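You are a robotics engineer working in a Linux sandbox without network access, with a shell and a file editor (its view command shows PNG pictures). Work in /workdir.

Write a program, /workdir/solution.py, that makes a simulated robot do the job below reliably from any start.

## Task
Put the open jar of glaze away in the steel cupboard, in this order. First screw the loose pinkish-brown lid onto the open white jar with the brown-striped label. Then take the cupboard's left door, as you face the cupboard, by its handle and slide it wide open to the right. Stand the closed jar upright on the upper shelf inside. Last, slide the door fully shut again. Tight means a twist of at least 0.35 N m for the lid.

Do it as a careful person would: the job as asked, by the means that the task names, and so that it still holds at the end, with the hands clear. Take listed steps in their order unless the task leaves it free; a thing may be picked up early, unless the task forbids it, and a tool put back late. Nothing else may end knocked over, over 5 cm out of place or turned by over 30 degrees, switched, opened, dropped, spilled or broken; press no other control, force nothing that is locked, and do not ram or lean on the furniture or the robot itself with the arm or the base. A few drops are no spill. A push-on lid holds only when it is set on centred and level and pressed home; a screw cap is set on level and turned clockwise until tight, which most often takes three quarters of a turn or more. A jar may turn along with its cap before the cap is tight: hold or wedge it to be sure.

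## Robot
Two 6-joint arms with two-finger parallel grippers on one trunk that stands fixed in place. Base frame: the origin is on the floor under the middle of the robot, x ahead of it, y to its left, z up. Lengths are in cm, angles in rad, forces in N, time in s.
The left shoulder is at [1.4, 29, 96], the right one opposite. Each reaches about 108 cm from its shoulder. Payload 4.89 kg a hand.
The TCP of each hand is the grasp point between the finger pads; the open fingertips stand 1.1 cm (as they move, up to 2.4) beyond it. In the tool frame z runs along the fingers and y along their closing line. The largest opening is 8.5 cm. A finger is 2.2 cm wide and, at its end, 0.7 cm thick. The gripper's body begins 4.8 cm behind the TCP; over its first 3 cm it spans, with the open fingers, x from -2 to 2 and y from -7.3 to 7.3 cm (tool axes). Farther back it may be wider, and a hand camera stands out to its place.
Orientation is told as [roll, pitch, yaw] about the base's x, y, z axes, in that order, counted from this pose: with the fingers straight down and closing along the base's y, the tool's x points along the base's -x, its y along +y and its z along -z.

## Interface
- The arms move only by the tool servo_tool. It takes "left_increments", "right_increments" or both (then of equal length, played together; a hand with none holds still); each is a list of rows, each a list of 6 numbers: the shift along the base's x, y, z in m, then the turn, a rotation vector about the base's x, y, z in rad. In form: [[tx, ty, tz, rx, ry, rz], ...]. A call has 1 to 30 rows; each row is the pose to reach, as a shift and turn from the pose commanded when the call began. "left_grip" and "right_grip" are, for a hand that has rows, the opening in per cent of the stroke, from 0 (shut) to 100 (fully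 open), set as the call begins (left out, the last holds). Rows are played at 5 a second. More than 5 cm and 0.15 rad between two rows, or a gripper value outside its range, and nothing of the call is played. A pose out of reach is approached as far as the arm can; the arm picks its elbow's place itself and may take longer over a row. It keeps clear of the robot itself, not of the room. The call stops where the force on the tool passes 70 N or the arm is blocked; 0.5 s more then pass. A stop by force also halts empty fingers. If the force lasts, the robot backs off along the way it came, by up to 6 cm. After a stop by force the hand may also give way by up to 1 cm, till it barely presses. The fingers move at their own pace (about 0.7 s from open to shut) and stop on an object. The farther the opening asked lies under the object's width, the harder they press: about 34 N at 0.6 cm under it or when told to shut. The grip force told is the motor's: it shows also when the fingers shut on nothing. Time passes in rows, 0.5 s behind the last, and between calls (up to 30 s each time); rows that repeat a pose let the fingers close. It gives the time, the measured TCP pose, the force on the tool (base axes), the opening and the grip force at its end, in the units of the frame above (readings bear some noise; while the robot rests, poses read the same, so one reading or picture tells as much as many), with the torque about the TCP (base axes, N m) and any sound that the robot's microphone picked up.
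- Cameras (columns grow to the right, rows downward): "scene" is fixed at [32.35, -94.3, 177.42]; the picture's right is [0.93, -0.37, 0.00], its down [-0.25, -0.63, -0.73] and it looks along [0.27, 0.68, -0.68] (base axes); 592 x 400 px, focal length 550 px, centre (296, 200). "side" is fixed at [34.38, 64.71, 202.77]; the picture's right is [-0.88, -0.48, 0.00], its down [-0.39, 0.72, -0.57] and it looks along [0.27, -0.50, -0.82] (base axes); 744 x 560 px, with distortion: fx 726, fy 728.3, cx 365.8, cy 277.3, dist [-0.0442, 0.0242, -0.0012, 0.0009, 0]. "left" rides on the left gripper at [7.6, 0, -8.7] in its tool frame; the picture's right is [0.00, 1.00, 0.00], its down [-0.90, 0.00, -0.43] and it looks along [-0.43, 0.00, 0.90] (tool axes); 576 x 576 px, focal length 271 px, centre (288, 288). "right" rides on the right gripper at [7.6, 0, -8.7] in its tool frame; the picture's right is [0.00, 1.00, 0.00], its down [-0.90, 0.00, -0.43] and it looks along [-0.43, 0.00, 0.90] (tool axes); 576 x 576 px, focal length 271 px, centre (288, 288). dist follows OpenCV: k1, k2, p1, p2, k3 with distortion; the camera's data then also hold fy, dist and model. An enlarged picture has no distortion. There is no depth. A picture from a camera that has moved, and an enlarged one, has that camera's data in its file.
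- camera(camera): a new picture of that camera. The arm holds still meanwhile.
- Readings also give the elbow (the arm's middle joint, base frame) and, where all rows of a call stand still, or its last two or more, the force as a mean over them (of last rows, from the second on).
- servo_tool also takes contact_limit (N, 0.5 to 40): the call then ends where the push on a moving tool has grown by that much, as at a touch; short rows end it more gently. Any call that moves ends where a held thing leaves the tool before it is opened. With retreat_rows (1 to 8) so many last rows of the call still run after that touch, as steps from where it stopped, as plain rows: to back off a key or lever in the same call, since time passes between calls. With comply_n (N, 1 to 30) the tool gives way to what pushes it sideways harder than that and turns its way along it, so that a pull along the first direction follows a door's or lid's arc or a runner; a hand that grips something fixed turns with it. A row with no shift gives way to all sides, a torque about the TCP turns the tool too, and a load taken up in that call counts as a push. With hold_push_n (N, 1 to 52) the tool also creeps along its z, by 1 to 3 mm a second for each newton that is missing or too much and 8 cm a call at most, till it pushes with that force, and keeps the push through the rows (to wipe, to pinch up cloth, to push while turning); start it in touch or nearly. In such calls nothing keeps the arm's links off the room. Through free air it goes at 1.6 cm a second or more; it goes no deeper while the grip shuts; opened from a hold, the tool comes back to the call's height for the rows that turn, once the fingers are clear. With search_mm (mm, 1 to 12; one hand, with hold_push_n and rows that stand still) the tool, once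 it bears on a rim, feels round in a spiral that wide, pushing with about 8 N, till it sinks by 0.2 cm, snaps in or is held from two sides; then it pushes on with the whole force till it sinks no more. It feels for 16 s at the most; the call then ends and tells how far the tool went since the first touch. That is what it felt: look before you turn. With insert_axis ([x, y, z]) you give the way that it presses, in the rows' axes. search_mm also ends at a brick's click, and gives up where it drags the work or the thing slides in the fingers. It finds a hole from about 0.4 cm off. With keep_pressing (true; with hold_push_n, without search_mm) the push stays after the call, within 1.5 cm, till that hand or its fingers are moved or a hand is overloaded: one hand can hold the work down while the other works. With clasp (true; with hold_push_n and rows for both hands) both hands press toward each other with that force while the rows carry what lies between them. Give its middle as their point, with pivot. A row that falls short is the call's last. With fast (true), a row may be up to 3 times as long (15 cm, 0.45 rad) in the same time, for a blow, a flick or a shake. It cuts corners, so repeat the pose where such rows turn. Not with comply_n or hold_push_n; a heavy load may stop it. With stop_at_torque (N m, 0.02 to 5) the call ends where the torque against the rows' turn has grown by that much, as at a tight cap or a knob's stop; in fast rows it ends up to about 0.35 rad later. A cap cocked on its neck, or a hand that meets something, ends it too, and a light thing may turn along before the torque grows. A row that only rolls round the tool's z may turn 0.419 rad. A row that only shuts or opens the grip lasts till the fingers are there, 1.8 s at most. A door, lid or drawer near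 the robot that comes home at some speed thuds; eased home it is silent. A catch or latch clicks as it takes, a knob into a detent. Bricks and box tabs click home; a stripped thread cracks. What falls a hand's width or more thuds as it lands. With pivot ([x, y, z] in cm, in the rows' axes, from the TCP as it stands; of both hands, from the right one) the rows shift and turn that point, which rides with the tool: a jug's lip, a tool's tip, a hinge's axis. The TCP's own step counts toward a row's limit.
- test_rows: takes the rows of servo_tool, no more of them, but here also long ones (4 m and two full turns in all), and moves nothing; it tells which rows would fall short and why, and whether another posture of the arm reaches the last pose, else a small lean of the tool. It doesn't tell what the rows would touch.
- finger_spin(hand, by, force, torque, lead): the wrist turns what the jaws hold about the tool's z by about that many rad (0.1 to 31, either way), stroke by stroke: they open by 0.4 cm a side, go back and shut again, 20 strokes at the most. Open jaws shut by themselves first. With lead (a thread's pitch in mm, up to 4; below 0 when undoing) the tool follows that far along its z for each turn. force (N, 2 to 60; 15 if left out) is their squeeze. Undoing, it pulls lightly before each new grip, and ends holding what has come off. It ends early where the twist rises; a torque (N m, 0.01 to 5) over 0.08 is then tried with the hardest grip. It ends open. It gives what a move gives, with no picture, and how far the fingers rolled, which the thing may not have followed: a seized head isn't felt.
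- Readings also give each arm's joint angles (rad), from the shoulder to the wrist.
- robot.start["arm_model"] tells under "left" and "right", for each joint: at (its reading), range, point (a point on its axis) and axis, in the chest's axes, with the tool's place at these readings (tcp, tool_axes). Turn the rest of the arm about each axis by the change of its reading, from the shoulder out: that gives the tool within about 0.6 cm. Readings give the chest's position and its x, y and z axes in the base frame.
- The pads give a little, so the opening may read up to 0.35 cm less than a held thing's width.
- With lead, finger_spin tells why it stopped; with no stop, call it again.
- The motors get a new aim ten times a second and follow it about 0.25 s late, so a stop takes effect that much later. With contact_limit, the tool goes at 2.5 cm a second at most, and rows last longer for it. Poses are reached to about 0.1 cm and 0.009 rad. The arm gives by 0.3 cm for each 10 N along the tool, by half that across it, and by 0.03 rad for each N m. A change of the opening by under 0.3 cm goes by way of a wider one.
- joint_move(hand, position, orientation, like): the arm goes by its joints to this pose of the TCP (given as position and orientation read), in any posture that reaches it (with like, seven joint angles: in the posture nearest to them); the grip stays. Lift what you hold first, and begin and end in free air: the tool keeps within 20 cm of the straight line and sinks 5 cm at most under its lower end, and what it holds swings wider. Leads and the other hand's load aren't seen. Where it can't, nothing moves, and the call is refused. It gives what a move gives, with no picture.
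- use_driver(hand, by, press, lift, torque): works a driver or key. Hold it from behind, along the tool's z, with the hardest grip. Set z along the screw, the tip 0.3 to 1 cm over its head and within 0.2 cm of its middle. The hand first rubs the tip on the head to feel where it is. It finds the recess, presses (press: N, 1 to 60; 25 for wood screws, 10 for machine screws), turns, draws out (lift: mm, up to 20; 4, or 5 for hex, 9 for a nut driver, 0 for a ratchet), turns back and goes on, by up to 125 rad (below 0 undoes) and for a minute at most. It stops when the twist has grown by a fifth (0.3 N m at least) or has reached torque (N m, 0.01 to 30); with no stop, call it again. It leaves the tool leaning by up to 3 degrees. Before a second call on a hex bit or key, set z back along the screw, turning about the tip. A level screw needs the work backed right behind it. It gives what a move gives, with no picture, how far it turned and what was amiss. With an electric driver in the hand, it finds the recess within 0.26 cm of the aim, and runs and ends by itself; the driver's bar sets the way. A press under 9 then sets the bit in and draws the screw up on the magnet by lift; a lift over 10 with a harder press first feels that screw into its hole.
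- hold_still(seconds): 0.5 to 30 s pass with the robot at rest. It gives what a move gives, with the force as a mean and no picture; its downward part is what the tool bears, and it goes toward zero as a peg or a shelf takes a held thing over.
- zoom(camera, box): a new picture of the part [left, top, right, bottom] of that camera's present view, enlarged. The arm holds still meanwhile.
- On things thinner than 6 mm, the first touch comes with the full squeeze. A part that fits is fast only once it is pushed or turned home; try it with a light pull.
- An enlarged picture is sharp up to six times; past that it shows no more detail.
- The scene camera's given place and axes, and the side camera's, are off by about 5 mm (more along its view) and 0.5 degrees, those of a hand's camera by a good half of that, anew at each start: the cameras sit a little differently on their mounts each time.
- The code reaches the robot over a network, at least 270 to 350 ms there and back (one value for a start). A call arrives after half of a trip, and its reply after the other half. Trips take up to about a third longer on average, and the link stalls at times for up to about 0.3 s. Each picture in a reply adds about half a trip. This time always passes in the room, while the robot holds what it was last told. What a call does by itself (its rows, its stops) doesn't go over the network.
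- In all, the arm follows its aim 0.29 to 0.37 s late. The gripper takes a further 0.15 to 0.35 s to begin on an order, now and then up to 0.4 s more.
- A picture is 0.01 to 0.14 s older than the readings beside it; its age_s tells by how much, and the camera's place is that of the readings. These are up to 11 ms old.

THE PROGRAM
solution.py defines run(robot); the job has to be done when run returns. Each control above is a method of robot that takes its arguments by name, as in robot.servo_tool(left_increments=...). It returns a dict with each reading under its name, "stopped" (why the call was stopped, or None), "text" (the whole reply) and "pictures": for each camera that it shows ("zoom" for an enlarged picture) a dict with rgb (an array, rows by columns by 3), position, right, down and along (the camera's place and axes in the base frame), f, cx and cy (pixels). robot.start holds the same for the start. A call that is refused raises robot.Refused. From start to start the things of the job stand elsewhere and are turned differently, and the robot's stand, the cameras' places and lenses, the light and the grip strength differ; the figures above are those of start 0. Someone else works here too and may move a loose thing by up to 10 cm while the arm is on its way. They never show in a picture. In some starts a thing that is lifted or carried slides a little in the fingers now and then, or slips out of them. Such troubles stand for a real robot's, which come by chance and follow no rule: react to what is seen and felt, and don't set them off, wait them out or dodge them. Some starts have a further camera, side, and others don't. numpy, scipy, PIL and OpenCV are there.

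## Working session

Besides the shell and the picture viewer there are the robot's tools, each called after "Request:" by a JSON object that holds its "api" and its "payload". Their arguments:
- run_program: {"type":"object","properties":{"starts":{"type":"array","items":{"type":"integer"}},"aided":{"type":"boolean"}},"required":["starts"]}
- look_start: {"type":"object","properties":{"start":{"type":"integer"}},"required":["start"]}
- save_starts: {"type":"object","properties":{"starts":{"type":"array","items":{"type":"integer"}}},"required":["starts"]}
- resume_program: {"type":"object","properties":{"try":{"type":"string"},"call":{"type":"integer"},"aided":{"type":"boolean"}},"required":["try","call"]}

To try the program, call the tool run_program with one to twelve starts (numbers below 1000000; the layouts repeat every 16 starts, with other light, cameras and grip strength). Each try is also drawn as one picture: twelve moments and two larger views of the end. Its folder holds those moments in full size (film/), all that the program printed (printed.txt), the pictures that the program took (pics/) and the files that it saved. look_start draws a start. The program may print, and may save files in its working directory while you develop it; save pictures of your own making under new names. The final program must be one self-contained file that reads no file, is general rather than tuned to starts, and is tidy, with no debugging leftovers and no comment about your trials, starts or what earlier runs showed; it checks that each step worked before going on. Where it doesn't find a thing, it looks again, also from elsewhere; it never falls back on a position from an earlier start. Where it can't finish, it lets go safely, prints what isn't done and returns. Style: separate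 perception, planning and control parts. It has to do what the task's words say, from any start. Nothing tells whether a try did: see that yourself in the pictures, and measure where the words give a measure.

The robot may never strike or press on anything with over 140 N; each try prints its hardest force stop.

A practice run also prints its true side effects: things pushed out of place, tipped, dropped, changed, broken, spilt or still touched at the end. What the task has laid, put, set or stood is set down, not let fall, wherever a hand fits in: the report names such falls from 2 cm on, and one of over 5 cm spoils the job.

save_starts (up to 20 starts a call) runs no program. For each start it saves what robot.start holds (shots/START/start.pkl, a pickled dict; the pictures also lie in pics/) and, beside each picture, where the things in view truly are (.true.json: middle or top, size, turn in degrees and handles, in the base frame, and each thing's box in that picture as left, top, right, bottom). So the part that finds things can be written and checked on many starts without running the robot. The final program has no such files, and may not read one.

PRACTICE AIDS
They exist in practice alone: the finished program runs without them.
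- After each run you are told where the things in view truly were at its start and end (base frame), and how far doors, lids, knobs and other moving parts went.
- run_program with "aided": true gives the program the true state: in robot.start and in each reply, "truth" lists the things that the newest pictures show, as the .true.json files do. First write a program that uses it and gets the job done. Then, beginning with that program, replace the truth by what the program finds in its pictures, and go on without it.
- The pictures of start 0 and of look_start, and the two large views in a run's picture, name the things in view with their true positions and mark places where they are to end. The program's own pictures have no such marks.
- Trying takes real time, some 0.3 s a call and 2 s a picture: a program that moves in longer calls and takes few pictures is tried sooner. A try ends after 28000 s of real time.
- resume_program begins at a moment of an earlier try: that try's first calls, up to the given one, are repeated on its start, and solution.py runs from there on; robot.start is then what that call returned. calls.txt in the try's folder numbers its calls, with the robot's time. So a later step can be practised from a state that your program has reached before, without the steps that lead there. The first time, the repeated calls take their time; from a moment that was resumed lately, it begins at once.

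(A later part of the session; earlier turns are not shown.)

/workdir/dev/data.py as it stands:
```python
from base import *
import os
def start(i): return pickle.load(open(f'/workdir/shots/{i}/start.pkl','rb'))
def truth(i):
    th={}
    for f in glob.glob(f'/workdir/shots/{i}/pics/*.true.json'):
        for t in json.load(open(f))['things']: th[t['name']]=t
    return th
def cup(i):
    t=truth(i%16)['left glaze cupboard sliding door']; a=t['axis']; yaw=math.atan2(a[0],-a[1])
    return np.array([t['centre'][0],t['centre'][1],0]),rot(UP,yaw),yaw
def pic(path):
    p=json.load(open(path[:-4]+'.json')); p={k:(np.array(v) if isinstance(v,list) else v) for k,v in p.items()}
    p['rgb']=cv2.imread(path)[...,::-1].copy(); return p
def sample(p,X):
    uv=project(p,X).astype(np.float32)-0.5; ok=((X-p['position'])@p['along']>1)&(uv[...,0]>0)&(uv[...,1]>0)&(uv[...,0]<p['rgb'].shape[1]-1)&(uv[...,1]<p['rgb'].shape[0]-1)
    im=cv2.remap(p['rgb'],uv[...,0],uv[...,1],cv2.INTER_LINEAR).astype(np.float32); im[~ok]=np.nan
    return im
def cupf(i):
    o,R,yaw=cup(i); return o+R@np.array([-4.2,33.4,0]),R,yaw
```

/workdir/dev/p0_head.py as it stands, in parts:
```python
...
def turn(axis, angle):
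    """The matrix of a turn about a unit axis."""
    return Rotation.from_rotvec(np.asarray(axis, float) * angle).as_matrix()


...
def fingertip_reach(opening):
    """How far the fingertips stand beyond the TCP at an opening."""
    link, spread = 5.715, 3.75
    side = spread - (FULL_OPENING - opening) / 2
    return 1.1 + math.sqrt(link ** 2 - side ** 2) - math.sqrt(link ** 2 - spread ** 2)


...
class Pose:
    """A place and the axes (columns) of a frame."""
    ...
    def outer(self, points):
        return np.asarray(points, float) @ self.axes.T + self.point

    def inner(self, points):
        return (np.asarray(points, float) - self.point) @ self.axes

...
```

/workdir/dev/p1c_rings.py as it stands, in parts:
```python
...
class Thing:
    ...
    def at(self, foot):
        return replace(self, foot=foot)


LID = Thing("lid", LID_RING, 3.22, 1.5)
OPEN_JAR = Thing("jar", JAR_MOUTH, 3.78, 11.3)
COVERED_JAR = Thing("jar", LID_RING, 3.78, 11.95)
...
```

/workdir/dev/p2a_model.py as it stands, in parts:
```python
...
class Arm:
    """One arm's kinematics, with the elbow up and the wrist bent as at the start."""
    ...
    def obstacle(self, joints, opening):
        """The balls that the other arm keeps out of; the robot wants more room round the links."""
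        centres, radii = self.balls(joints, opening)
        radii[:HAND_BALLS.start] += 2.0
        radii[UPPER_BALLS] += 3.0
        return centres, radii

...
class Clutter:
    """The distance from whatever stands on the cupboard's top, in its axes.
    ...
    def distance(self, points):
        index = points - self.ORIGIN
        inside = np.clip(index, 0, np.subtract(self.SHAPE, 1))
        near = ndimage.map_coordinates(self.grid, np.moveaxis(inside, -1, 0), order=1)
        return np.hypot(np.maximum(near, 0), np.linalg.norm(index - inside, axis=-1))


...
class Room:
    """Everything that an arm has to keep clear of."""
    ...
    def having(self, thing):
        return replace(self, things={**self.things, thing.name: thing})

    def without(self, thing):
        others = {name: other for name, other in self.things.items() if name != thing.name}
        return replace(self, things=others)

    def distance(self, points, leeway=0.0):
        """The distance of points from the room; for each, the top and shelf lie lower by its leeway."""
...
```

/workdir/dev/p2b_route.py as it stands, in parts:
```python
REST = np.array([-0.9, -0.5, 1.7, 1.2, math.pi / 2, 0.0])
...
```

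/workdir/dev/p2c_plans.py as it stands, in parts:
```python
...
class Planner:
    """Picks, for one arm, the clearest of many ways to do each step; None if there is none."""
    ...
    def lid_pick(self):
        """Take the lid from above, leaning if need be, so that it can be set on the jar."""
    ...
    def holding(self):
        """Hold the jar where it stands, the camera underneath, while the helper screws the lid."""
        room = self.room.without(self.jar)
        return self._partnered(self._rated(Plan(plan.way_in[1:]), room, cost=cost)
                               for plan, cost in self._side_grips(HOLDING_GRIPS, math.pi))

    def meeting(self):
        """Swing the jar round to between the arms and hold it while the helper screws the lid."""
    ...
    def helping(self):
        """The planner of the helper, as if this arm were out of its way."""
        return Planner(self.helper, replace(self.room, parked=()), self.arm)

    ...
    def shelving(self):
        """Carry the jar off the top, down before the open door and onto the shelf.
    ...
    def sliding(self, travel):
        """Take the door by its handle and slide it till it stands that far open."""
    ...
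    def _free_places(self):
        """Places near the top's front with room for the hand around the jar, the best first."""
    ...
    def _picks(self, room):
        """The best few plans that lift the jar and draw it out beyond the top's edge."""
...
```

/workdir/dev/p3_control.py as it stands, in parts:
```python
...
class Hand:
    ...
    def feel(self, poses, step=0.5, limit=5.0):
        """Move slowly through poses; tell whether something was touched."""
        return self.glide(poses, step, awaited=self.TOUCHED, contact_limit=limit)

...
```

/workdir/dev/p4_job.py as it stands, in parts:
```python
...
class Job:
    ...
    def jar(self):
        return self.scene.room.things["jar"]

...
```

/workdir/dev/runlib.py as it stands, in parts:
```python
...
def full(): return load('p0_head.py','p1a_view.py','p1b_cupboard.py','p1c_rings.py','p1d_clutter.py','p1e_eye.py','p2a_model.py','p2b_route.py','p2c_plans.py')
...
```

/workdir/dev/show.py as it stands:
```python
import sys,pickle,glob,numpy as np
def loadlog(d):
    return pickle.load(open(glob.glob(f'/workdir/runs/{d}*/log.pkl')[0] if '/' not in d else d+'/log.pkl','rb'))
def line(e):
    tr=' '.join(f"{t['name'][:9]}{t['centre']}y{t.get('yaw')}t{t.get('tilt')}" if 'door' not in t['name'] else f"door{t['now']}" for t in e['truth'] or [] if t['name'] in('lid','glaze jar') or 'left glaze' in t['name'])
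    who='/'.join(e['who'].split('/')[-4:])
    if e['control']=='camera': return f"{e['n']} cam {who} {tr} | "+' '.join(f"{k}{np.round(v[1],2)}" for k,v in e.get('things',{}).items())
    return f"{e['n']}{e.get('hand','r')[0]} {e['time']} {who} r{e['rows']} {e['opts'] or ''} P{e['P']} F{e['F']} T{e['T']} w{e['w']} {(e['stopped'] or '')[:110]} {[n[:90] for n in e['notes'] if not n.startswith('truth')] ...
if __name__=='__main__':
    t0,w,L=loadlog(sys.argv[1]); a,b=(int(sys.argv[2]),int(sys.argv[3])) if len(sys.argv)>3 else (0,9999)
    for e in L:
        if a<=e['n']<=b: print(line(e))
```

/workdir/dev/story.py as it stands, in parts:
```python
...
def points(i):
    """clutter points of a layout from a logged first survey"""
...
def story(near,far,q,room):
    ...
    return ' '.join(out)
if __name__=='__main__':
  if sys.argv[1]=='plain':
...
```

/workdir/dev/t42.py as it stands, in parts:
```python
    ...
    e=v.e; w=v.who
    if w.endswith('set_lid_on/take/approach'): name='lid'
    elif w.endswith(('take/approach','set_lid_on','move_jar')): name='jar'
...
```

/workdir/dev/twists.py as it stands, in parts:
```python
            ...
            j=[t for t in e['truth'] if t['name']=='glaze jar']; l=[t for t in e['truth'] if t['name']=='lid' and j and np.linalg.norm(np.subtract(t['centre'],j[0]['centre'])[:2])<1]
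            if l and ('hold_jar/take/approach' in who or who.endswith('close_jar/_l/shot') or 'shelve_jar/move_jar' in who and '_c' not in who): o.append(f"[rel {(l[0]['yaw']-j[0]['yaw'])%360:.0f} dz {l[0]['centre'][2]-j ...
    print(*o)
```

```bash
cd /workdir/dev; F='s/stopped in row/STOP/; s/: the force on the tool changed.*//; s/close_jar\///; s/set_lid_on\///; s/lid\[[0-9., -]*100.9\]y-90.0t0//'; grep -l -E "slipped|left the" /workdir/runs/0*/printed.txt; python3 show.py 029_start48 124 142 | cut -c1-260 | sed -e "$F"; echo; grep -B1 slipped /workdir/runs/024_*/printed.txt
```

```text
/workdir/runs/007_start5/printed.txt
/workdir/runs/008_start5/printed.txt
/workdir/runs/013_start5/printed.txt
/workdir/runs/015_start2/printed.txt
/workdir/runs/016_start11/printed.txt
/workdir/runs/016_start8/printed.txt
/workdir/runs/023_start13/printed.txt
/workdir/runs/023_start14/printed.txt
/workdir/runs/024_start14/printed.txt
/workdir/runs/024_start2/printed.txt
/workdir/runs/029_start22/printed.txt
/workdir/runs/029_start48/printed.txt
124 cam shelve_jar/take/approach glaze jar[80.1, -23.1, 95.6]y-124.0t0 door44.0 lid[80.1, -23.1, 100.9]y4.0t0  | jar[ 79.73 -23.05  90.  ]
125r 351.1 shelve_jar/take/approach/servo r7  P[73.02, -20.96, 100.42] F[0.3, 0.7, 0.4] T[-0.02, 0.01, 0.02] w8.5  
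126 cam shelve_jar/take/approach glaze jar[80.1, -23.1, 95.6]y-124.0t0 door44.0 lid[80.1, -23.1, 100.9]y4.0t0  | jar[ 79.86 -23.07  90.  ]
127r 356.2 take/approach/feel/servo r17 {'contact_limit': 5.0} P[79.65, -22.95, 97.2] F[0.5, 0.1, -0.4] T[0.02, -0.04, 0.02] w8.5  
128r 359.1 take/grip/set_opening/servo r6 {'right_grip': 0.0} P[79.65, -22.94, 97.21] F[-0.2, -0.2, 0.7] T[-0.01, 0.03, -0.01] w7.32  
129r 360.9 move_jar/_c/carry/servo r2  P[79.34, -22.96, 98.44] F[-0.5, 0.2, -3.8] T[0.04, 0.05, 0.03] w7.32  
130 cam shelve_jar/move_jar/_c glaze jar[79.7, -23.1, 96.8]y-124.0t1 door44.0 lid[79.8, -23.1, 102.1]y4.0t1  | 
131r 363.6 carry/_skim/feel/servo r28 {'contact_limit': 3.0} P[77.52, -22.41, 98.53] F[-0.5, -0.4, 0.3] T[-0.03, -0.01, 0.02] w7.4 STOP 6 (right hand)
132r 365.6 _l/let_go/let_go/servo r3  P[79.34, -22.72, 99.89] F[0.6, 0.8, -4.0] T[-0.03, 0.05, 0.02] w7.31  
133r 367.9 let_go/touch_down/feel/servo r5 {'contact_limit': 3.0} P[79.56, -23.02, 98.52] F[0.5, 0.1, -3.6] T[0.02, 0.05, -0.02] w7.31 STOP 5 (right hand)
134r 370.5 let_go/release/set_opening/servo r6 {'right_grip': 100.0} P[79.57, -23.03, 98.52] F[-0.7, 0.8, -0.4] T[0.01, -0.01, -0.02] w8.52  
135r 373.4 let_go/let_go/_back_off/servo r7  P[72.57, -20.86, 101.95] F[-0.9, 0.7, 0.0] T[0.0, 0.02, 0.0] w8.52  
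136 cam _l glaze jar[80.6, -23.3, 95.6]y-123.0t0 door44.0 lid[80.6, -23.3, 100.9]y5.0t0  | jar[ 79.96 -23.14  90.  ]
137r 381.1 travel/go/follow/servo r28  P[69.24, -18.57, 124.92] F[0.7, -0.7, 0.0] T[0.0, -0.01, 0.0] w8.52  
138r 383.6 travel/go/follow/servo r5  P[66.67, -18.94, 128.04] F[-0.2, -0.2, -0.6] T[0.02, 0.04, 0.0] w8.52  
139 cam shelve_jar/survey glaze jar[80.6, -23.3, 95.6]y-123.0t0 door44.0 lid[80.6, -23.3, 100.9]y5.0t0 | jar[ 79.96 -23.14  90.  ]
140r 386.6 shelve_jar/survey/servo r5  P[66.93, -4.93, 128.87] F[0.9, -0.1, -0.6] T[0.01, 0.05, 0.01] w8.52  
141 cam shelve_jar/survey glaze jar[80.6, -23.3, 95.6]y-123.0t0 door44.0 lid[80.6, -23.3, 100.9]y5.0t0 | jar[ 79.96 -23.14  90.  ]
142r 389.9 shelve_jar/survey/servo r6  P[65.15, 8.82, 127.14] F[0.5, -0.1, 0.2] T[0.02, 0.01, 0.01] w8.52  

/workdir/runs/024_start14/printed.txt-  [setback after entry 18 ]
/workdir/runs/024_start14/printed.txt:Could not screw the lid on tight: the jar has slipped in the fingers.
--
/workdir/runs/024_start2/printed.txt-  [setback after entry 19 ]
/workdir/runs/024_start2/printed.txt:Could not screw the lid on tight: the jar has slipped in the fingers.
```

```bash
cd /workdir/dev; F='s/stopped in row/STOP/; s/: the force on the tool changed.*//; s/close_jar\///; s/set_lid_on\///; s/lid\[[0-9., -]*100.9\]y-90.0t0//'; python3 show.py 029_start52 37 72 | cut -c1-240 | sed -e "$F"
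```

```text
37r 101.4 screw_lid/reach_lid/set_opening/servo r6 {'right_grip': 54.11764705882353} P[81.32, -18.15, 106.63] F[0.1, 0.0, -0.4] T[0.01, 0.04, 0.0] w4.65  
38r 103.1 reach_lid/touch_down/feel/servo r4 {'contact_limit': 3.0} P[81.39, -18.19, 105.44] F[-0.5, -0.1, -0.4] T[0.06, -0.01, -0.03] w4.65  
39r 105.1 reach_lid/touch_down/feel/servo r28 {'contact_limit': 3.0} P[81.36, -18.13, 105.01] F[0.0, 0.8, 0.2] T[-0.01, 0.02, 0.04] w4.65 STOP 6 (right hand)
40r 106.7 screw_lid/reach_lid/servo r2  P[81.37, -18.14, 105.68] F[-0.3, 1.1, 0.4] T[0.01, 0.04, 0.01] w4.65  
41r 109.3 screw_lid/reach_lid/set_opening/servo r6 {'right_grip': 92.35294117647058} P[81.37, -18.14, 105.67] F[0.3, 0.6, 0.8] T[0.01, -0.04, 0.02] w7.81  
42r 111.6 screw_lid/reach_lid/feel/servo r7 {'contact_limit': 5.0} P[81.34, -18.13, 103.16] F[-0.2, 0.0, -0.7] T[0.01, 0.02, 0.03] w7.81  
43r 114.3 screw_lid/grip/set_opening/servo r6 {'right_grip': 0.0} P[81.34, -18.12, 103.2] F[0.5, -0.2, 0.0] T[0.03, -0.05, 0.0] w6.49  
44r 116.0 screw_lid/screw_stroke/twist/servo r16 {'stop_at_torque': 0.2, 'hold_push_n': 5.0} P[81.3, -18.16, 103.21] F[-0.8, 0.5, 2.1] T[0.01, 0.04, -0.02] w6.49 STOP 4 (right hand): the torque grew by the amount asked; the comman
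45r 117.3 screw_lid/screw_stroke/twist/servo r2 {'stop_at_torque': 1.04} P[81.25, -18.17, 103.2] F[-0.9, -0.5, 2.3] T[-0.03, 0.05, 0.02] w6.49  
46r 118.6 screw_lid/screw_stroke/twist/servo r2 {'stop_at_torque': 1.04} P[81.24, -18.18, 103.23] F[-0.9, -0.5, 1.8] T[-0.03, 0.04, 0.02] w6.49  
47r 120.0 screw_lid/screw_stroke/twist/servo r2 {'stop_at_torque': 1.04} P[81.28, -18.15, 103.26] F[0.1, -2.4, 2.2] T[-0.07, -0.01, 0.01] w6.49  
48r 121.3 screw_lid/screw_stroke/twist/servo r2 {'stop_at_torque': 1.04} P[81.35, -18.19, 103.26] F[-0.4, -2.3, 3.4] T[-0.13, 0.0, 0.02] w6.49  
49r 122.6 screw_lid/screw_stroke/twist/servo r2 {'stop_at_torque': 1.04} P[81.35, -18.19, 103.26] F[0.1, -2.8, 4.5] T[-0.09, 0.03, 0.06] w6.49  
50r 124.0 screw_lid/screw_stroke/twist/servo r2 {'stop_at_torque': 1.04} P[81.35, -18.24, 103.25] F[1.0, -1.9, 4.9] T[-0.1, 0.04, 0.04] w6.49  
51r 125.3 screw_lid/screw_stroke/twist/servo r2 {'stop_at_torque': 1.04} P[81.33, -18.2, 103.29] F[-0.5, -3.4, 1.9] T[-0.13, 0.07, 0.05] w6.49  
52r 126.6 screw_lid/screw_stroke/twist/servo r2 {'stop_at_torque': 1.04} P[81.32, -18.22, 103.34] F[1.4, -2.2, 2.3] T[-0.14, 0.0, 0.04] w6.49  
53r 128.0 screw_lid/screw_stroke/twist/servo r2 {'stop_at_torque': 1.04} P[81.36, -18.25, 103.33] F[-0.4, -3.5, 4.6] T[-0.22, 0.08, 0.05] w6.49  
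54r 129.3 screw_lid/screw_stroke/twist/servo r2 {'stop_at_torque': 1.04} P[81.37, -18.24, 103.35] F[1.0, -3.1, 5.7] T[-0.16, 0.12, 0.03] w6.49  
55r 132.2 screw_lid/release/set_opening/servo r6 {'right_grip': 92.35294117647058} P[81.36, -18.24, 103.38] F[-0.1, -0.6, 0.2] T[0.0, 0.0, -0.02] w7.84  
56r 134.5 screw_lid/servo r5  P[81.26, -18.11, 102.86] F[0.2, -0.4, -0.3] T[-0.01, 0.02, 0.0] w7.84  
57r 137.2 screw_lid/grip/set_opening/servo r6 {'right_grip': 0.0} P[81.3, -18.12, 103.06] F[-0.1, -0.7, 3.3] T[0.0, 0.02, -0.02] w6.42  
58r 140.5 screw_lid/screw_stroke/twist/servo r16 {'stop_at_torque': 0.2, 'hold_push_n': 5.0} P[81.26, -18.31, 103.11] F[-0.2, -1.3, 1.0] T[-0.01, 0.03, 0.01] w6.42 STOP 9 (right hand): the torque grew by the amount asked; the comm
59r 141.8 screw_lid/screw_stroke/twist/servo r2 {'stop_at_torque': 1.04} P[81.25, -18.34, 103.13] F[-0.2, -1.6, 0.6] T[-0.02, 0.01, 0.04] w6.42  
60r 143.2 screw_lid/screw_stroke/twist/servo r2 {'stop_at_torque': 1.04} P[81.32, -18.36, 103.1] F[0.1, -2.0, 2.0] T[-0.05, 0.06, 0.06] w6.42  
61r 144.5 screw_lid/screw_stroke/twist/servo r2 {'stop_at_torque': 1.04} P[81.34, -18.37, 103.12] F[-1.4, -2.8, 1.3] T[-0.06, 0.08, 0.1] w6.42  
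62r 145.8 screw_lid/screw_stroke/twist/servo r2 {'stop_at_torque': 1.04} P[81.34, -18.39, 103.15] F[-2.7, -3.3, 1.1] T[-0.14, 0.08, 0.08] w6.42  
63r 147.2 screw_lid/screw_stroke/twist/servo r2 {'stop_at_torque': 1.04} P[81.23, -18.34, 103.12] F[-2.5, -2.2, 1.3] T[0.02, 0.02, -0.01] w6.42  
64r 148.5 screw_lid/screw_stroke/twist/servo r2 {'stop_at_torque': 1.04} P[81.25, -18.32, 103.12] F[-1.9, -2.6, 0.5] T[-0.05, 0.06, 0.03] w6.42  
65r 149.9 screw_lid/screw_stroke/twist/servo r2 {'stop_at_torque': 1.04} P[81.24, -18.31, 103.14] F[-2.7, -1.9, 0.0] T[-0.01, 0.04, 0.01] w6.42  
66r 151.2 screw_lid/screw_stroke/twist/servo r2 {'stop_at_torque': 1.04} P[81.2, -18.29, 103.12] F[-2.0, -1.8, 2.3] T[0.03, 0.02, 0.07] w6.42  
67r 152.5 screw_lid/screw_stroke/twist/servo r2 {'stop_at_torque': 1.04} P[81.24, -18.31, 103.12] F[-3.7, -3.0, 2.9] T[0.04, 0.04, 0.05] w6.42  
68r 153.9 screw_lid/screw_stroke/twist/servo r2 {'stop_at_torque': 1.04} P[81.23, -18.29, 103.13] F[-2.0, -2.5, 1.2] T[-0.04, 0.08, 0.04] w6.42  
69r 156.8 screw_lid/release/set_opening/servo r6 {'right_grip': 92.35294117647058} P[81.19, -18.32, 103.13] F[-0.5, 0.0, 0.6] T[0.05, -0.01, 0.02] w7.82  
70r 160.3 screw_lid/servo r11  P[81.46, -18.09, 103.11] F[-0.4, 0.2, -0.1] T[-0.01, 0.0, 0.01] w7.82  
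71r 163.4 screw_lid/grip/set_opening/servo r6 {'right_grip': 0.0} P[81.56, -18.26, 104.12] F[1.3, -3.1, 17.5] T[-0.42, -0.2, 0.0] w3.12  
72r 167.6 let_go/release/set_opening/servo r6 {'right_grip': 92.35294117647058} P[81.7, -18.4, 104.38] F[0.7, 0.5, 0.2] T[0.02, 0.03, -0.01] w7.9  
```

```bash
cd /workdir/dev; F='s/stopped in row/STOP/; s/: the force on the tool changed.*//; s/close_jar\///; s/set_lid_on\///; s/lid\[[0-9., -]*100.9\]y-90.0t0//'; cat /workdir/runs/023_start13/printed.txt /workdir/runs/023_start14/printed.txt | head -20; for a in "024_start14 14 19" "024_start2 15 20"; do python3 show.py $a | cut -c1-200 | sed -e "$F"; echo; done; python3 show.py 023_start13 | grep -n -A7 "shelve_jar/take/approach/feel\|take/grip" | tail -12| cut -c1-220 | sed -e "$F"
cat > t50.py <<'EOF'
from runlib import *
m=full(); seat=[]; rim=[]; feel=[]
for d in sorted(glob.glob('/workdir/runs/02[3-9]_*')):
    if not os.path.exists(d+'/log.pkl') or '029_start52' in d: continue
    t0,w,L=loadlog(d)
    for k,e in enumerate(L):
        if 'seat_lid/touch_down' in e['who'] and e['stopped']:
            T=m.Pose(np.array(e['P']),Rotation.from_euler('xyz',e['O']).as_matrix()@m.FINGERS_DOWN); l=e['load']
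            z=T.outer(m.Pose(l[3],l[4]).inner(l[2]))[2]-100.5
            (seat if 'release' in L[k+1]['who'] else rim).append(round(z,2))
        if 'reach_lid/touch_down' in e['who'] and e['stopped']:
            h,f=e['things']['jar']; feel.append(round(e['P'][2]-m.fingertip_reach(4.6)-h-f[2],2))
print(sorted(map(float,seat)),sorted(map(float,rim)),sorted(map(float,feel)),sep='\n')
EOF
python3 t50.py
```

```text
  [setback after entry 88 ]
Could not stand the jar on the shelf: the jar has left the fingers.
  [setback after entry 110 ]
Could not stand the jar on the shelf: the jar has left the fingers.
  [setback after entry 122 ]
Could not stand the jar on the shelf: the jar is not in sight.
  [setback after entry 131 ]
Could not stand the jar on the shelf: the jar is not in sight.
  [setback after entry 140 ]
Could not stand the jar on the shelf: the jar is not in sight.
  [setback after entry 149 ]
Could not stand the jar on the shelf: the jar is not in sight.
Not done: stand the jar on the shelf, slide the door shut, draw the arm back
  [setback after entry 108 ]
Could not stand the jar on the shelf: stopped in row 9 (right hand): the held thing left the tool; the commanded pose is now the measured one.
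The jar is closed and put away, and the door is shut.
14 cam make_jar_handy/take/approach glaze jar[85.8, -19.3, 95.6]y-96.0t0 door0.0  lid[77.0, -37.0, 90.7]y-180.0t0 | jar[ 85.68 -19.39  90.  ] lid[ 77.18 -37.02
15r 45.3 take/approach/feel/servo r18 {'contact_limit': 5.0} P[85.26, -19.21, 96.98] F[0.5, 0.5, 0.6] T[0.0, 0.03, 0.0] w8.52  
16r 47.9 take/grip/set_opening/servo r6 {'right_grip': 0.0} P[85.26, -19.19, 96.99] F[-1.3, 0.7, 0.2] T[0.03, -0.01, -0.01] w7.42  
17r 49.8 move_jar/_c/carry/servo r2  P[85.31, -19.29, 98.57] F[0.5, 1.3, 0.7] T[0.03, -0.02, 0.05] w7.35  
18 cam make_jar_handy/move_jar/_c glaze jar[85.8, -19.4, 95.6]y-95.0t0 door0.0  lid[77.0, -37.0, 90.7]y-180.0t0 | lid[ 77.18 -37.02  90.  ]
19r 52.5 _l/let_go/let_go/servo r3  P[85.26, -19.24, 99.87] F[-0.4, 1.0, -4.5] T[0.04, 0.02, 0.0] w7.35  

15l 55.1 take/approach/feel/servo r17 {'contact_limit': 5.0} P[63.2, 88.28, 96.93] F[0.0, 0.8, -0.7] T[0.01, -0.01, -0.03] w8.51  
16l 57.8 take/grip/set_opening/servo r6 {'left_grip': 0.0} P[63.19, 88.29, 96.97] F[-0.5, 0.2, 0.1] T[-0.03, -0.02, 0.05] w7.35  
17l 59.4 move_jar/_c/carry/servo r2  P[63.33, 88.35, 98.49] F[-0.6, 1.0, -4.1] T[-0.03, 0.04, -0.01] w7.35  
18 cam make_jar_handy/move_jar/_c glaze jar[63.9, 88.6, 97.1]y62.0t0 door0.0 lid[79.2, 93.4, 100.9]y-45.0t0 lid[73.5, 70.7, 90.7]y-135.0t0 | lid[73.78 71.01 90.  ]
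19l 62.0 carry/_skim/feel/servo r28 {'contact_limit': 3.0} P[62.94, 86.17, 98.5] F[-1.2, -0.2, -0.2] T[0.01, 0.0, 0.01] w7.66 STOP 7 (left hand)
20l 64.0 _l/let_go/let_go/servo r4  P[63.33, 88.41, 99.9] F[0.5, -0.1, -3.7] T[-0.04, 0.0, -0.01] w7.33  

92-92r 266.5 travel/go/follow/servo r28  P[73.99, -37.83, 125.55] F[-0.4, -0.7, -1.0] T[0.01, 0.03, 0.0] w8.52  
93-93r 268.7 travel/go/follow/servo r4  P[72.11, -38.86, 127.96] F[0.6, 0.0, -0.7] T[0.04, -0.02, 0.01] w8.52  
94-94 cam shelve_jar/survey glaze jar[77.9, -24.7, 95.6]y172.0t0 door44.0 lid[77.9, -24.7, 100.9]y-75.0t0 | jar[ 77.59 -24.57  90.  ]
--
107:107r 305.7 take/grip/set_opening/servo r6 {'right_grip': 0.0} P[77.15, -24.36, 97.14] F[0.2, -0.7, 0.4] T[0.0, -0.06, 0.01] w7.49  
108-108r 307.8 move_jar/_c/carry/servo r3  P[77.31, -24.42, 99.92] F[-0.2, -0.7, -4.5] T[0.02, 0.03, 0.03] w7.49  
109-109 cam shelve_jar/move_jar/_c glaze jar[78.1, -24.7, 98.4]y172.0t0 door44.0 lid[78.1, -24.7, 103.7]y-74.0t0  | 
110-110r 311.9 move_jar/_c/carry/servo r7  P[67.51, -21.52, 99.95] F[-1.7, 1.3, 0.8] T[-0.01, -0.04, 0.01] w5.19  
111-111r 314.7 let_go/release/set_opening/servo r6 {'right_grip': 100.0} P[67.54, -21.56, 99.92] F[-0.4, -0.6, -0.1] T[-0.01, -0.02, 0.0] w8.52  ['heard: thud, thud']
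112-112r 317.5 let_go/let_go/_back_off/servo r7  P[60.48, -19.43, 103.46] F[-0.2, -0.1, -0.6] T[-0.02, 0.02, 0.02] w8.52  
113-113 cam _l glaze jar[108.3, -33.1, 3.8]y150.0t90 door44.0  | jar[ 67.91 -21.65  90.  ]
114-114r 325.2 travel/go/follow/servo r28  P[72.51, -18.24, 124.5] F[-0.2, 0.8, 0.6] T[0.03, 0.0, 0.0] w8.52  
[-0.2, -0.1, -0.08, -0.08, -0.07, -0.07, -0.06, -0.06, -0.06, -0.05, -0.05, -0.05, -0.04, -0.04, -0.04, -0.04, -0.04, -0.03, -0.02, -0.02, -0.01, -0.01, 0.01, 0.01, 0.01, 0.02, 0.02, 0.02, 0.04, 0.05, 0.06, 0.12, 0.13]
[0.67, 0.69, 0.74, 0.76, 0.77, 0.77, 0.79, 0.79, 0.81, 0.82, 0.82, 0.84, 0.84, 0.85, 0.85, 0.85, 0.86, 0.86, 0.86, 0.86, 0.86, 0.86, 0.87, 0.87, 0.87]
[-0.29, -0.13, -0.08, -0.07, -0.07, -0.06, -0.06, -0.06, -0.06, -0.06, -0.06, -0.06, -0.06, -0.06, -0.06, -0.06, -0.06, -0.06, -0.06, -0.05, -0.05, -0.05, -0.05, -0.05, -0.05, -0.05, -0.04, -0.04, -0.04, -0.03, -0.03, 0.24, 0.24]
```

```bash
cd /workdir/dev; python3 - <<'EOF'
from data import *
for i in range(16):
    o,R,yaw=cupf(i); s=start(i); J=(np.array(truth(i)['glaze jar']['centre'])-o)@R
    print(i,o[:2].round(1),round(math.degrees(yaw)),'robot in cup frame',((-o)@R)[:2].round(1),'jar',J[:2].round(1),s['left_position'],s['right_position'],s['left_orientation'])
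EOF
```

```text
0 [70. 30.] 0 robot in cup frame [-70. -30.] jar [ 16.5 -44.9] [45.34, 13.97, 123.71] [46.43, -31.43, 122.78] [0.0, 0.0, 0.0]
1 [80. 25.] 0 robot in cup frame [-80. -25.] jar [  4.9 -51.4] [46.52, 9.34, 115.84] [54.75, -32.06, 120.72] [0.0, 0.0, 0.0]
2 [21.2 98.9] 45 robot in cup frame [-85. -55.] jar [ 22.7 -37.4] [14.1, 78.69, 114.54] [38.81, 0.35, 119.81] [0.0, 0.0, 0.0]
3 [80. 20.] 0 robot in cup frame [-80. -20.] jar [ 19.  -46.6] [38.34, 6.11, 120.54] [56.0, -42.16, 116.94] [0.0, 0.0, 0.0]
4 [75. 25.] 0 robot in cup frame [-75. -25.] jar [  5.6 -43.3] [46.9, 6.98, 115.53] [48.33, -28.38, 124.66] [0.0, 0.0, 0.0]
5 [70. 30.] 0 robot in cup frame [-70. -30.] jar [  4. -46.] [45.95, 11.85, 116.93] [49.89, -25.56, 121.77] [0.0, 0.0, -0.001]
6 [70. 25.] 0 robot in cup frame [-70. -25.] jar [  8.  -33.1] [44.73, 15.76, 124.44] [45.96, -32.1, 115.69] [0.0, 0.0, 0.0]
7 [55. 25.] 0 robot in cup frame [-55. -25.] jar [ 27.9 -50.8] [38.8, 0.75, 124.23] [45.42, -32.84, 123.78] [0.0, 0.0, 0.0]
8 [75. 25.] 0 robot in cup frame [-75. -25.] jar [ 10.6 -42.9] [46.33, 10.06, 120.78] [48.12, -28.8, 115.15] [0.0, 0.0, 0.0]
9 [70. 25.] 0 robot in cup frame [-70. -25.] jar [ 15.  -38.3] [45.33, 13.98, 119.59] [45.44, -32.81, 121.22] [0.0, 0.0, 0.0]
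10 [70. 25.] 0 robot in cup frame [-70. -25.] jar [  8.  -39.6] [37.73, 8.93, 125.07] [51.26, -34.77, 121.04] [0.0, 0.0, 0.0]
11 [60. 30.] 0 robot in cup frame [-60. -30.] jar [  5.1 -59.4] [46.57, 8.94, 116.56] [43.91, -34.83, 115.29] [0.0, 0.0, 0.0]
12 [55. 25.] 0 robot in cup frame [-55. -25.] jar [ 34.1 -30.1] [54.15, 14.51, 116.86] [47.63, -29.54, 115.51] [0.0, 0.0, 0.0]
13 [75. 30.] 0 robot in cup frame [-75. -30.] jar [  3.  -54.6] [37.27, 10.72, 124.81] [43.97, -34.77, 124.84] [0.0, 0.0, 0.0]
14 [60. 20.] 0 robot in cup frame [-60. -20.] jar [ 25.8 -39.3] [46.97, 6.5, 114.67] [52.59, -40.25, 117.19] [0.0, 0.0, 0.0]
15 [75. 20.] 0 robot in cup frame [-75. -20.] jar [  5.4 -32.8] [38.42, 5.47, 120.59] [44.09, -34.61, 123.96] [0.0, 0.0, 0.0]
```

```bash
cd /workdir/dev; cat > story2.py <<'EOF'
from story import *
base=points(8); c8=np.array([10.6,-42.9])
for k in range(int(sys.argv[1]),int(sys.argv[2]),2):
    rng=np.random.default_rng(1000+k); s=start(k%16)
    while True:
        J=np.array([rng.uniform(3,34),rng.uniform(-60,-30),90])
        cl=m.Clutter(base,max(18,J[0])+14)
        if np.linalg.norm(J[:2]-(17,-57))<11 or (cl.distance(np.array([J+(0,0,6),J+(0,0,11)]))<6.5).any(): continue
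        break
    yaw=rng.choice([0,0,0,45,-45,22,-22])
    if yaw==0:
        x=5*round((rng.uniform(72,100)-J[0])/5); x=np.clip(x,55,85); rob=np.array([-x,-5*rng.integers(3,8)])
    else:
        d=rng.uniform(88,112); ang=math.radians(-yaw*rng.uniform(-0.4,1.0)); rob=J[:2]-d*np.array([math.cos(ang),math.sin(ang)]); rob[0]=min(rob[0],-60)
    R=m.turn(m.UP,math.radians(yaw)); cb=m.Pose(-R@np.array([*rob,0.]),R)
    arms=sorted((m.Arm(w,s) for w in('right','left')),key=lambda a:np.linalg.norm(a.base-cb.outer((0,-40,90))))
    q={arms[0].name:m.REST.copy(),arms[1].name:m.REST}
    room=m.Room(cb,cl,{'jar':m.OPEN_JAR.at(cb.outer(J)),'lid':m.LID.at(cb.outer([17,-57,90]))})
    t=time.time(); out=story(*arms,q,room)
    print(k,'yaw',yaw,'rob',rob.round(),'jar',J[:2].round(),arms[0].name,'reach jar/lid',[round(np.linalg.norm((room.things[n].foot-arms[0].base)[:2])) for n in('jar','lid')],out,f'{time.time()-t:.0f}s',flush=True)
EOF
python3 story2.py 0 120 > /tmp/s2a.txt 2>&1 & python3 story2.py 1 120 > /tmp/s2b.txt 2>&1; wait; cat /tmp/s2[ab].txt | grep -c . ; cat /tmp/s2[ab].txt | grep FAIL
```

```text
120
0 yaw 0 rob [-85 -25] jar [ 12. -37.] right reach jar/lid [95, 97] FAIL UNWORKABLE 14s
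6 yaw -45 rob [-66. -92.] jar [ 13. -42.] right reach jar/lid [88, 78] FAIL NO survey 0s
8 yaw 45 rob [-72.  42.] jar [  8. -36.] right reach jar/lid [114, 132] FAIL NO survey 0s
10 yaw 0 rob [-85 -35] jar [  6. -44.] right reach jar/lid [91, 98] FAIL UNWORKABLE 11s
12 yaw 0 rob [-85 -20] jar [ 12. -37.] right reach jar/lid [95, 96] FAIL UNWORKABLE 12s
14 yaw -22 rob [-94. -56.] jar [ 17. -42.] right reach jar/lid [103, 97] FAIL UNWORKABLE 6s
18 yaw 45 rob [-75.  14.] jar [ 12. -42.] left reach jar/lid [97, 113] FAIL NO survey 0s
22 yaw 45 rob [-97.  -7.] jar [  3. -32.] left reach jar/lid [84, 110] FAIL NO survey 0s
30 yaw -45 rob [-102.  -56.] jar [  3. -56.] right reach jar/lid [76, 89] FAIL UNWORKABLE 12s
32 yaw -22 rob [-101.  -65.] jar [  4. -53.] right reach jar/lid [97, 106] FAIL NO survey 0s
34 yaw -22 rob [-72. -88.] jar [ 33. -55.] left reach jar/lid [116, 100] FAIL UNWORKABLE 1s
38 yaw 22 rob [-65. -17.] jar [ 26. -32.] left reach jar/lid [87, 98] FAIL NO survey 0s
40 yaw -22 rob [-87. -47.] jar [  9. -35.] right reach jar/lid [90, 87] FAIL UNWORKABLE 14s
42 yaw 45 rob [-77. -10.] jar [ 21. -38.] left reach jar/lid [83, 94] FAIL UNWORKABLE 3s
44 yaw -22 rob [-103.  -63.] jar [  3. -34.] right reach jar/lid [107, 108] FAIL NO survey 0s
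52 yaw -22 rob [-93. -81.] jar [ 12. -46.] left reach jar/lid [115, 121] FAIL UNWORKABLE 1s
54 yaw -22 rob [-102.  -42.] jar [  4. -36.] right reach jar/lid [94, 100] FAIL UNWORKABLE 8s
58 yaw 0 rob [-85 -25] jar [  4. -55.] right reach jar/lid [84, 97] FAIL UNWORKABLE 13s
62 yaw -22 rob [-60. -82.] jar [ 31. -59.] left reach jar/lid [103, 89] FAIL UNWORKABLE 4s
68 yaw -45 rob [-70. -93.] jar [  8. -45.] right reach jar/lid [86, 81] FAIL NO survey 0s
70 yaw 0 rob [-80 -30] jar [  6. -41.] right reach jar/lid [86, 92] FAIL UNWORKABLE 30s
80 yaw 22 rob [-74.  -6.] jar [  9. -35.] right reach jar/lid [94, 102] FAIL UNWORKABLE 15s
86 yaw 22 rob [-80. -23.] jar [ 21. -35.] left reach jar/lid [93, 103] FAIL UNWORKABLE 1s
88 yaw -22 rob [-96. -52.] jar [ 12. -35.] right reach jar/lid [102, 97] FAIL UNWORKABLE 8s
90 yaw 0 rob [-85 -15] jar [ 13. -39.] right reach jar/lid [94, 96] FAIL UNWORKABLE 17s
92 yaw 45 rob [-104.  -17.] jar [  4. -48.] left reach jar/lid [93, 108] FAIL UNWORKABLE 5s
94 yaw -45 rob [-70. -83.] jar [  8. -34.] right reach jar/lid [86, 74] FAIL UNWORKABLE 51s
96 yaw 22 rob [-78. -66.] jar [ 28. -59.] left reach jar/lid [90, 79] FAIL UNWORKABLE 5s
106 yaw 22 rob [-69. -16.] jar [ 27. -33.] left reach jar/lid [92, 101] FAIL NO survey 0s
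108 yaw -45 rob [-79. -83.] jar [ 16. -42.] right reach jar/lid [91, 81] FAIL UNWORKABLE 9s
110 yaw 45 rob [-60.   0.] jar [ 18. -43.] left reach jar/lid [82, 93] FAIL NO survey 0s
114 yaw -22 rob [-95. -65.] jar [  8. -36.] right reach jar/lid [104, 101] FAIL NO survey 0s
116 yaw -45 rob [-62. -97.] jar [ 26. -33.] right reach jar/lid [105, 80] FAIL NO survey 0s
5 yaw 45 rob [-80.  27.] jar [  6. -32.] left reach jar/lid [98, 126] FAIL NO survey 0s
11 yaw 45 rob [-76. -61.] jar [ 12. -43.] left reach jar/lid [55, 63] lid 3.0 set 3.0 meet 1.7 screw 0.9 FAIL NO open 9s
13 yaw -45 rob [-74. -28.] jar [ 28. -35.] right reach jar/lid [71, 57] FAIL UNWORKABLE 9s
21 yaw -45 rob [ -66. -106.] jar [ 34. -57.] left reach jar/lid [126, 109] FAIL UNWORKABLE 1s
23 yaw -45 rob [-74. -92.] jar [ 14. -33.] right reach jar/lid [100, 83] FAIL NO survey 0s
35 yaw 45 rob [-60.  21.] jar [ 27. -32.] right reach jar/lid [115, 112] FAIL UNWORKABLE 1s
39 yaw 45 rob [-80.   7.] jar [ 20. -37.] left reach jar/lid [96, 110] FAIL NO survey 0s
41 yaw 45 rob [-81.   2.] jar [ 10. -33.] left reach jar/lid [84, 106] FAIL NO survey 0s
45 yaw 0 rob [-85 -20] jar [  6. -42.] right reach jar/lid [87, 96] FAIL UNWORKABLE 17s
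49 yaw 0 rob [-80 -30] jar [ 11. -44.] right reach jar/lid [90, 92] FAIL UNWORKABLE 28s
51 yaw -45 rob [-65. -61.] jar [ 21. -34.] right reach jar/lid [74, 56] FAIL UNWORKABLE 61s
65 yaw 0 rob [-85 -20] jar [ 17. -36.] right reach jar/lid [99, 96] FAIL UNWORKABLE 12s
69 yaw 22 rob [-84. -16.] jar [ 14. -39.] left reach jar/lid [97, 111] FAIL NO survey 0s
71 yaw 0 rob [-85 -20] jar [ 10. -34.] right reach jar/lid [94, 96] FAIL UNWORKABLE 15s
77 yaw 22 rob [-66. -20.] jar [ 32. -58.] left reach jar/lid [107, 96] FAIL UNWORKABLE 2s
79 yaw 22 rob [-87. -26.] jar [ 17. -43.] left reach jar/lid [99, 107] FAIL UNWORKABLE 6s
91 yaw -45 rob [ -69. -106.] jar [  5. -55.] right reach jar/lid [86, 91] FAIL NO survey 0s
99 yaw 22 rob [-98. -28.] jar [  5. -44.] left reach jar/lid [97, 114] FAIL NO survey 0s
101 yaw 45 rob [-77. -35.] jar [ 31. -58.] left reach jar/lid [88, 76] FAIL UNWORKABLE 5s
103 yaw 45 rob [-65.  16.] jar [ 10. -38.] left reach jar/lid [89, 109] FAIL NO survey 0s
105 yaw 0 rob [-85 -35] jar [  3. -36.] right reach jar/lid [92, 98] FAIL UNWORKABLE 10s
107 yaw -45 rob [ -78. -101.] jar [  8. -41.] right reach jar/lid [100, 92] FAIL NO survey 0s
109 yaw -22 rob [-92. -67.] jar [  4. -37.] right reach jar/lid [100, 99] FAIL NO survey 0s
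111 yaw -22 rob [-85. -55.] jar [ 18. -40.] right reach jar/lid [96, 87] FAIL UNWORKABLE 25s
119 yaw 45 rob [-60.   5.] jar [ 31. -57.] left reach jar/lid [105, 98] FAIL NO survey 0s
```

```bash
cd /workdir/dev; cat > story2.py <<'EOF'
from story import *
base=points(8)
def case(k):
    rng=np.random.default_rng(1000+k); s=start(k%16)
    while True:
        J=np.array([rng.uniform(3,34),rng.uniform(-60,-30),90])
        cl=m.Clutter(base,max(18,J[0])+14)
        if np.linalg.norm(J[:2]-(17,-57))<11 or (cl.distance(np.array([J+(0,0,6),J+(0,0,11)]))<6.5).any(): continue
        break
    yaw=rng.choice([0,0,45,-45]); R=m.turn(m.UP,math.radians(yaw))
    while True:
        if yaw==0: rob=-5*np.array([rng.integers(10,18),rng.integers(3,8)]); w='right'
        else: rob=-5*np.array([rng.integers(14,22),rng.integers(2,18)]); w='left' if yaw>0 else 'right'
        cb=m.Pose(-R@np.array([*rob,0.]),R); b=cb.inner(m.Arm(w,s).base)
        if np.linalg.norm((b-J)[:2])<98 and -80<b[0]<-44 and -78<b[1]<-20 and np.linalg.norm(b[:2]-(17,-57))<98: break
    arms=sorted((m.Arm(w,s) for w in('right','left')),key=lambda a:np.linalg.norm(a.base-cb.outer((0,-40,90))))
    q={arms[0].name:m.REST.copy(),arms[1].name:m.REST}
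    room=m.Room(cb,cl,{'jar':m.OPEN_JAR.at(cb.outer(J)),'lid':m.LID.at(cb.outer([17,-57,90]))})
    return arms,q,room,f'{k} yaw {yaw} rob {rob} base {cb.inner(arms[0].base)[:2].round()} jar {J[:2].round()} {arms[0].name} reach {[round(np.linalg.norm((room.things[n].foot-arms[0].base)[:2])) for n in("jar","lid")]}'
def why(arms,room):
    room=replace(room,parked=arms[1].obstacle(m.REST,8.5)); out=[]
    P=m.Planner(arms[0],room,arms[1])
    out.append('pickjar' if P._picks(room.without(P.jar)) else 'NOPICKJAR')
    r=[]
    for f in P._free_places()[:6]:
        Q=m.Planner(arms[0],room.having(P.jar.at(f)),arms[1]); C=m.Planner(arms[0],room.without(m.LID).having(m.COVERED_JAR.at(f)),arms[1])
        r.append(''.join(c if x else '-' for c,x in zip('LHMS',(Q.lid_pick(),C.helping().holding(),C.meeting(),C.shelving()))))
    return out+r+['door' if P.sliding(44) else 'NODOOR']
if __name__=='__main__':
  for k in (range(int(sys.argv[1]),int(sys.argv[2]),2) if sys.argv[1]!='only' else map(int,sys.argv[2:])):
    arms,q,room,tag=case(k); t=time.time(); out=story(*arms,q,room); t=time.time()-t
    print(tag,out,f'{t:.0f}s',*(why(arms,room) if 'FAIL' in out else ()),flush=True)
EOF
python3 story2.py 0 120 > /tmp/s2a.txt 2>&1 & python3 story2.py 1 120 > /tmp/s2b.txt 2>&1; wait; cat /tmp/s2[ab].txt | grep -c . ; cat /tmp/s2[ab].txt | grep -E "FAIL|Error" | sort -k3,3n
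```

```text
Still running in the background as job /tmp/bash_jobs.1000/ac01f04a50f6 (pid 7754).
```

```bash
cat /tmp/bash_jobs.1000/ac01f04a50f6/stdout
```

```text
120
106 yaw -45 rob [-85 -35] base [-51. -60.] jar [ 27. -33.] right reach [83, 68] stage 1.0 [  8. -33.] lid 3.0 set 3.0 meet 3.0 screw 1.0 FAIL NO open 11s NOPICKJAR L-MS L--S L--S L-MS L--S L--- NODOOR
29 yaw -45 rob [-80 -40] base [-46. -65.] jar [  5. -54.] right reach [52, 64] stage 2.8 [  8. -48.] lid 3.0 set 3.0 meet 3.4 screw 0.8 FAIL NO open 11s pickjar L--S L--S L--S L--S L-MS L--S NODOOR
32 yaw -45 rob [-95 -10] base [-61. -35.] jar [  4. -53.] right reach [67, 81] FAIL UNWORKABLE 15s pickjar L--S L--S L--S L--S L--S L--S door
34 yaw -45 rob [-95 -30] base [-61. -55.] jar [ 33. -55.] right reach [94, 78] FAIL UNWORKABLE 5s NOPICKJAR L--S L--S L--S L--S L--S L--S door
48 yaw -45 rob [-80 -10] base [-46. -35.] jar [  4. -59.] right reach [55, 67] FAIL UNWORKABLE 13s pickjar L--- L--- L--S L--- L--S L--- NODOOR
55 yaw -45 rob [-80 -10] base [-46. -35.] jar [  3. -49.] right reach [51, 67] FAIL UNWORKABLE 12s pickjar L--S L--- L--S L--- L--- L--S NODOOR
60 yaw -45 rob [-85 -30] base [-51. -55.] jar [ 34. -57.] right reach [85, 68] FAIL UNWORKABLE 7s NOPICKJAR L--S L-MS L--S L--S L--S L--S NODOOR
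78 yaw -45 rob [-80 -35] base [-46. -60.] jar [  7. -49.] right reach [54, 63] stage 2.8 [  6. -45.] lid 3.0 set 3.0 meet 3.6 screw 0.8 FAIL NO open 18s pickjar L--S L--S L--S L--S L--S L--S NODOOR
79 yaw -45 rob [-95 -10] base [-61. -35.] jar [ 17. -43.] right reach [79, 81] FAIL UNWORKABLE 18s pickjar L--S L--S L--S L--S L--S L--S door
10 yaw 0 rob [-85 -15] base [-79. -57.] jar [  6. -44.] right reach [86, 96] FAIL UNWORKABLE 18s pickjar L--- --M- L--- --M- L--- ---- door
112 yaw 0 rob [-85 -25] base [-79. -67.] jar [ 14. -41.] right reach [97, 97] FAIL UNWORKABLE 17s pickjar ---- ---- --M- L-M- L-M- ---- door
59 yaw 0 rob [-80 -35] base [-74. -77.] jar [ 18. -45.] right reach [98, 93] FAIL UNWORKABLE 18s pickjar -HM- -HM- LHM- -H-- LH-- -H-- door
9 yaw 0 rob [-50 -30] base [-44. -72.] jar [  5. -50.] right reach [53, 63] lid 3.0 set 2.9 hold 5.9 screw 3.0 FAIL NO open 4s pickjar LH-S LHMS LH-S LHMS LH-S LHMS NODOOR
90 yaw 0 rob [-85 -20] base [-79. -62.] jar [ 13. -39.] right reach [95, 96] FAIL UNWORKABLE 18s pickjar ---- ---- ---- L-M- L-M- L-M- door
21 yaw 45 rob [-85 -65] base [-51. -40.] jar [ 34. -57.] left reach [86, 70] FAIL UNWORKABLE 7s NOPICKJAR L--S L-MS L-MS L-MS L-MS L--S door
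6 yaw 45 rob [-80 -75] base [-46. -50.] jar [ 13. -42.] left reach [60, 63] lid 3.0 set 3.0 meet 1.6 screw 1.1 FAIL NO open 12s pickjar L-MS L--S L--S L--S L--S L--S NODOOR
69 yaw 45 rob [-80 -80] base [-46. -55.] jar [ 14. -39.] left reach [62, 63] stage 2.7 [  8. -39.] lid 3.0 set 3.0 meet 0.9 screw 0.7 FAIL NO open 18s pickjar L-MS L--S L--S L--S L--S L-MS NODOOR
73 yaw 45 rob [-80 -55] base [-46. -30.] jar [ 16. -46.] left reach [65, 69] stage 2.8 [ 10. -48.] lid 2.7 set 3.0 meet 2.4 screw 0.8 FAIL NO open 19s pickjar L--S L--S L--S L--S L--S L--S NODOOR
75 yaw 45 rob [-80 -55] base [-46. -30.] jar [  7. -52.] left reach [58, 69] stage 1.9 [  8. -57.] lid 1.3 set 3.0 meet 2.3 screw 1.1 FAIL NO open 15s pickjar L--S L--S L--S L-MS L--S L--S NODOOR
77 yaw 45 rob [-95 -75] base [-61. -50.] jar [ 32. -58.] left reach [93, 78] FAIL UNWORKABLE 8s NOPICKJAR L-MS L--S L-MS L-MS L--S L-MS door
92 yaw 45 rob [-85 -85] base [-51. -60.] jar [  4. -48.] left reach [56, 68] stage 2.6 [  8. -51.] lid 2.4 set 3.0 meet 1.5 screw 1.1 FAIL NO open 19s pickjar L--S L-MS L--S L--S L-MS L--S NODOOR
96 yaw 45 rob [-100  -75] base [-66. -50.] jar [ 28. -59.] left reach [95, 83] FAIL UNWORKABLE 6s NOPICKJAR L-MS L-MS L--S L--S L--S L-MS door
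```

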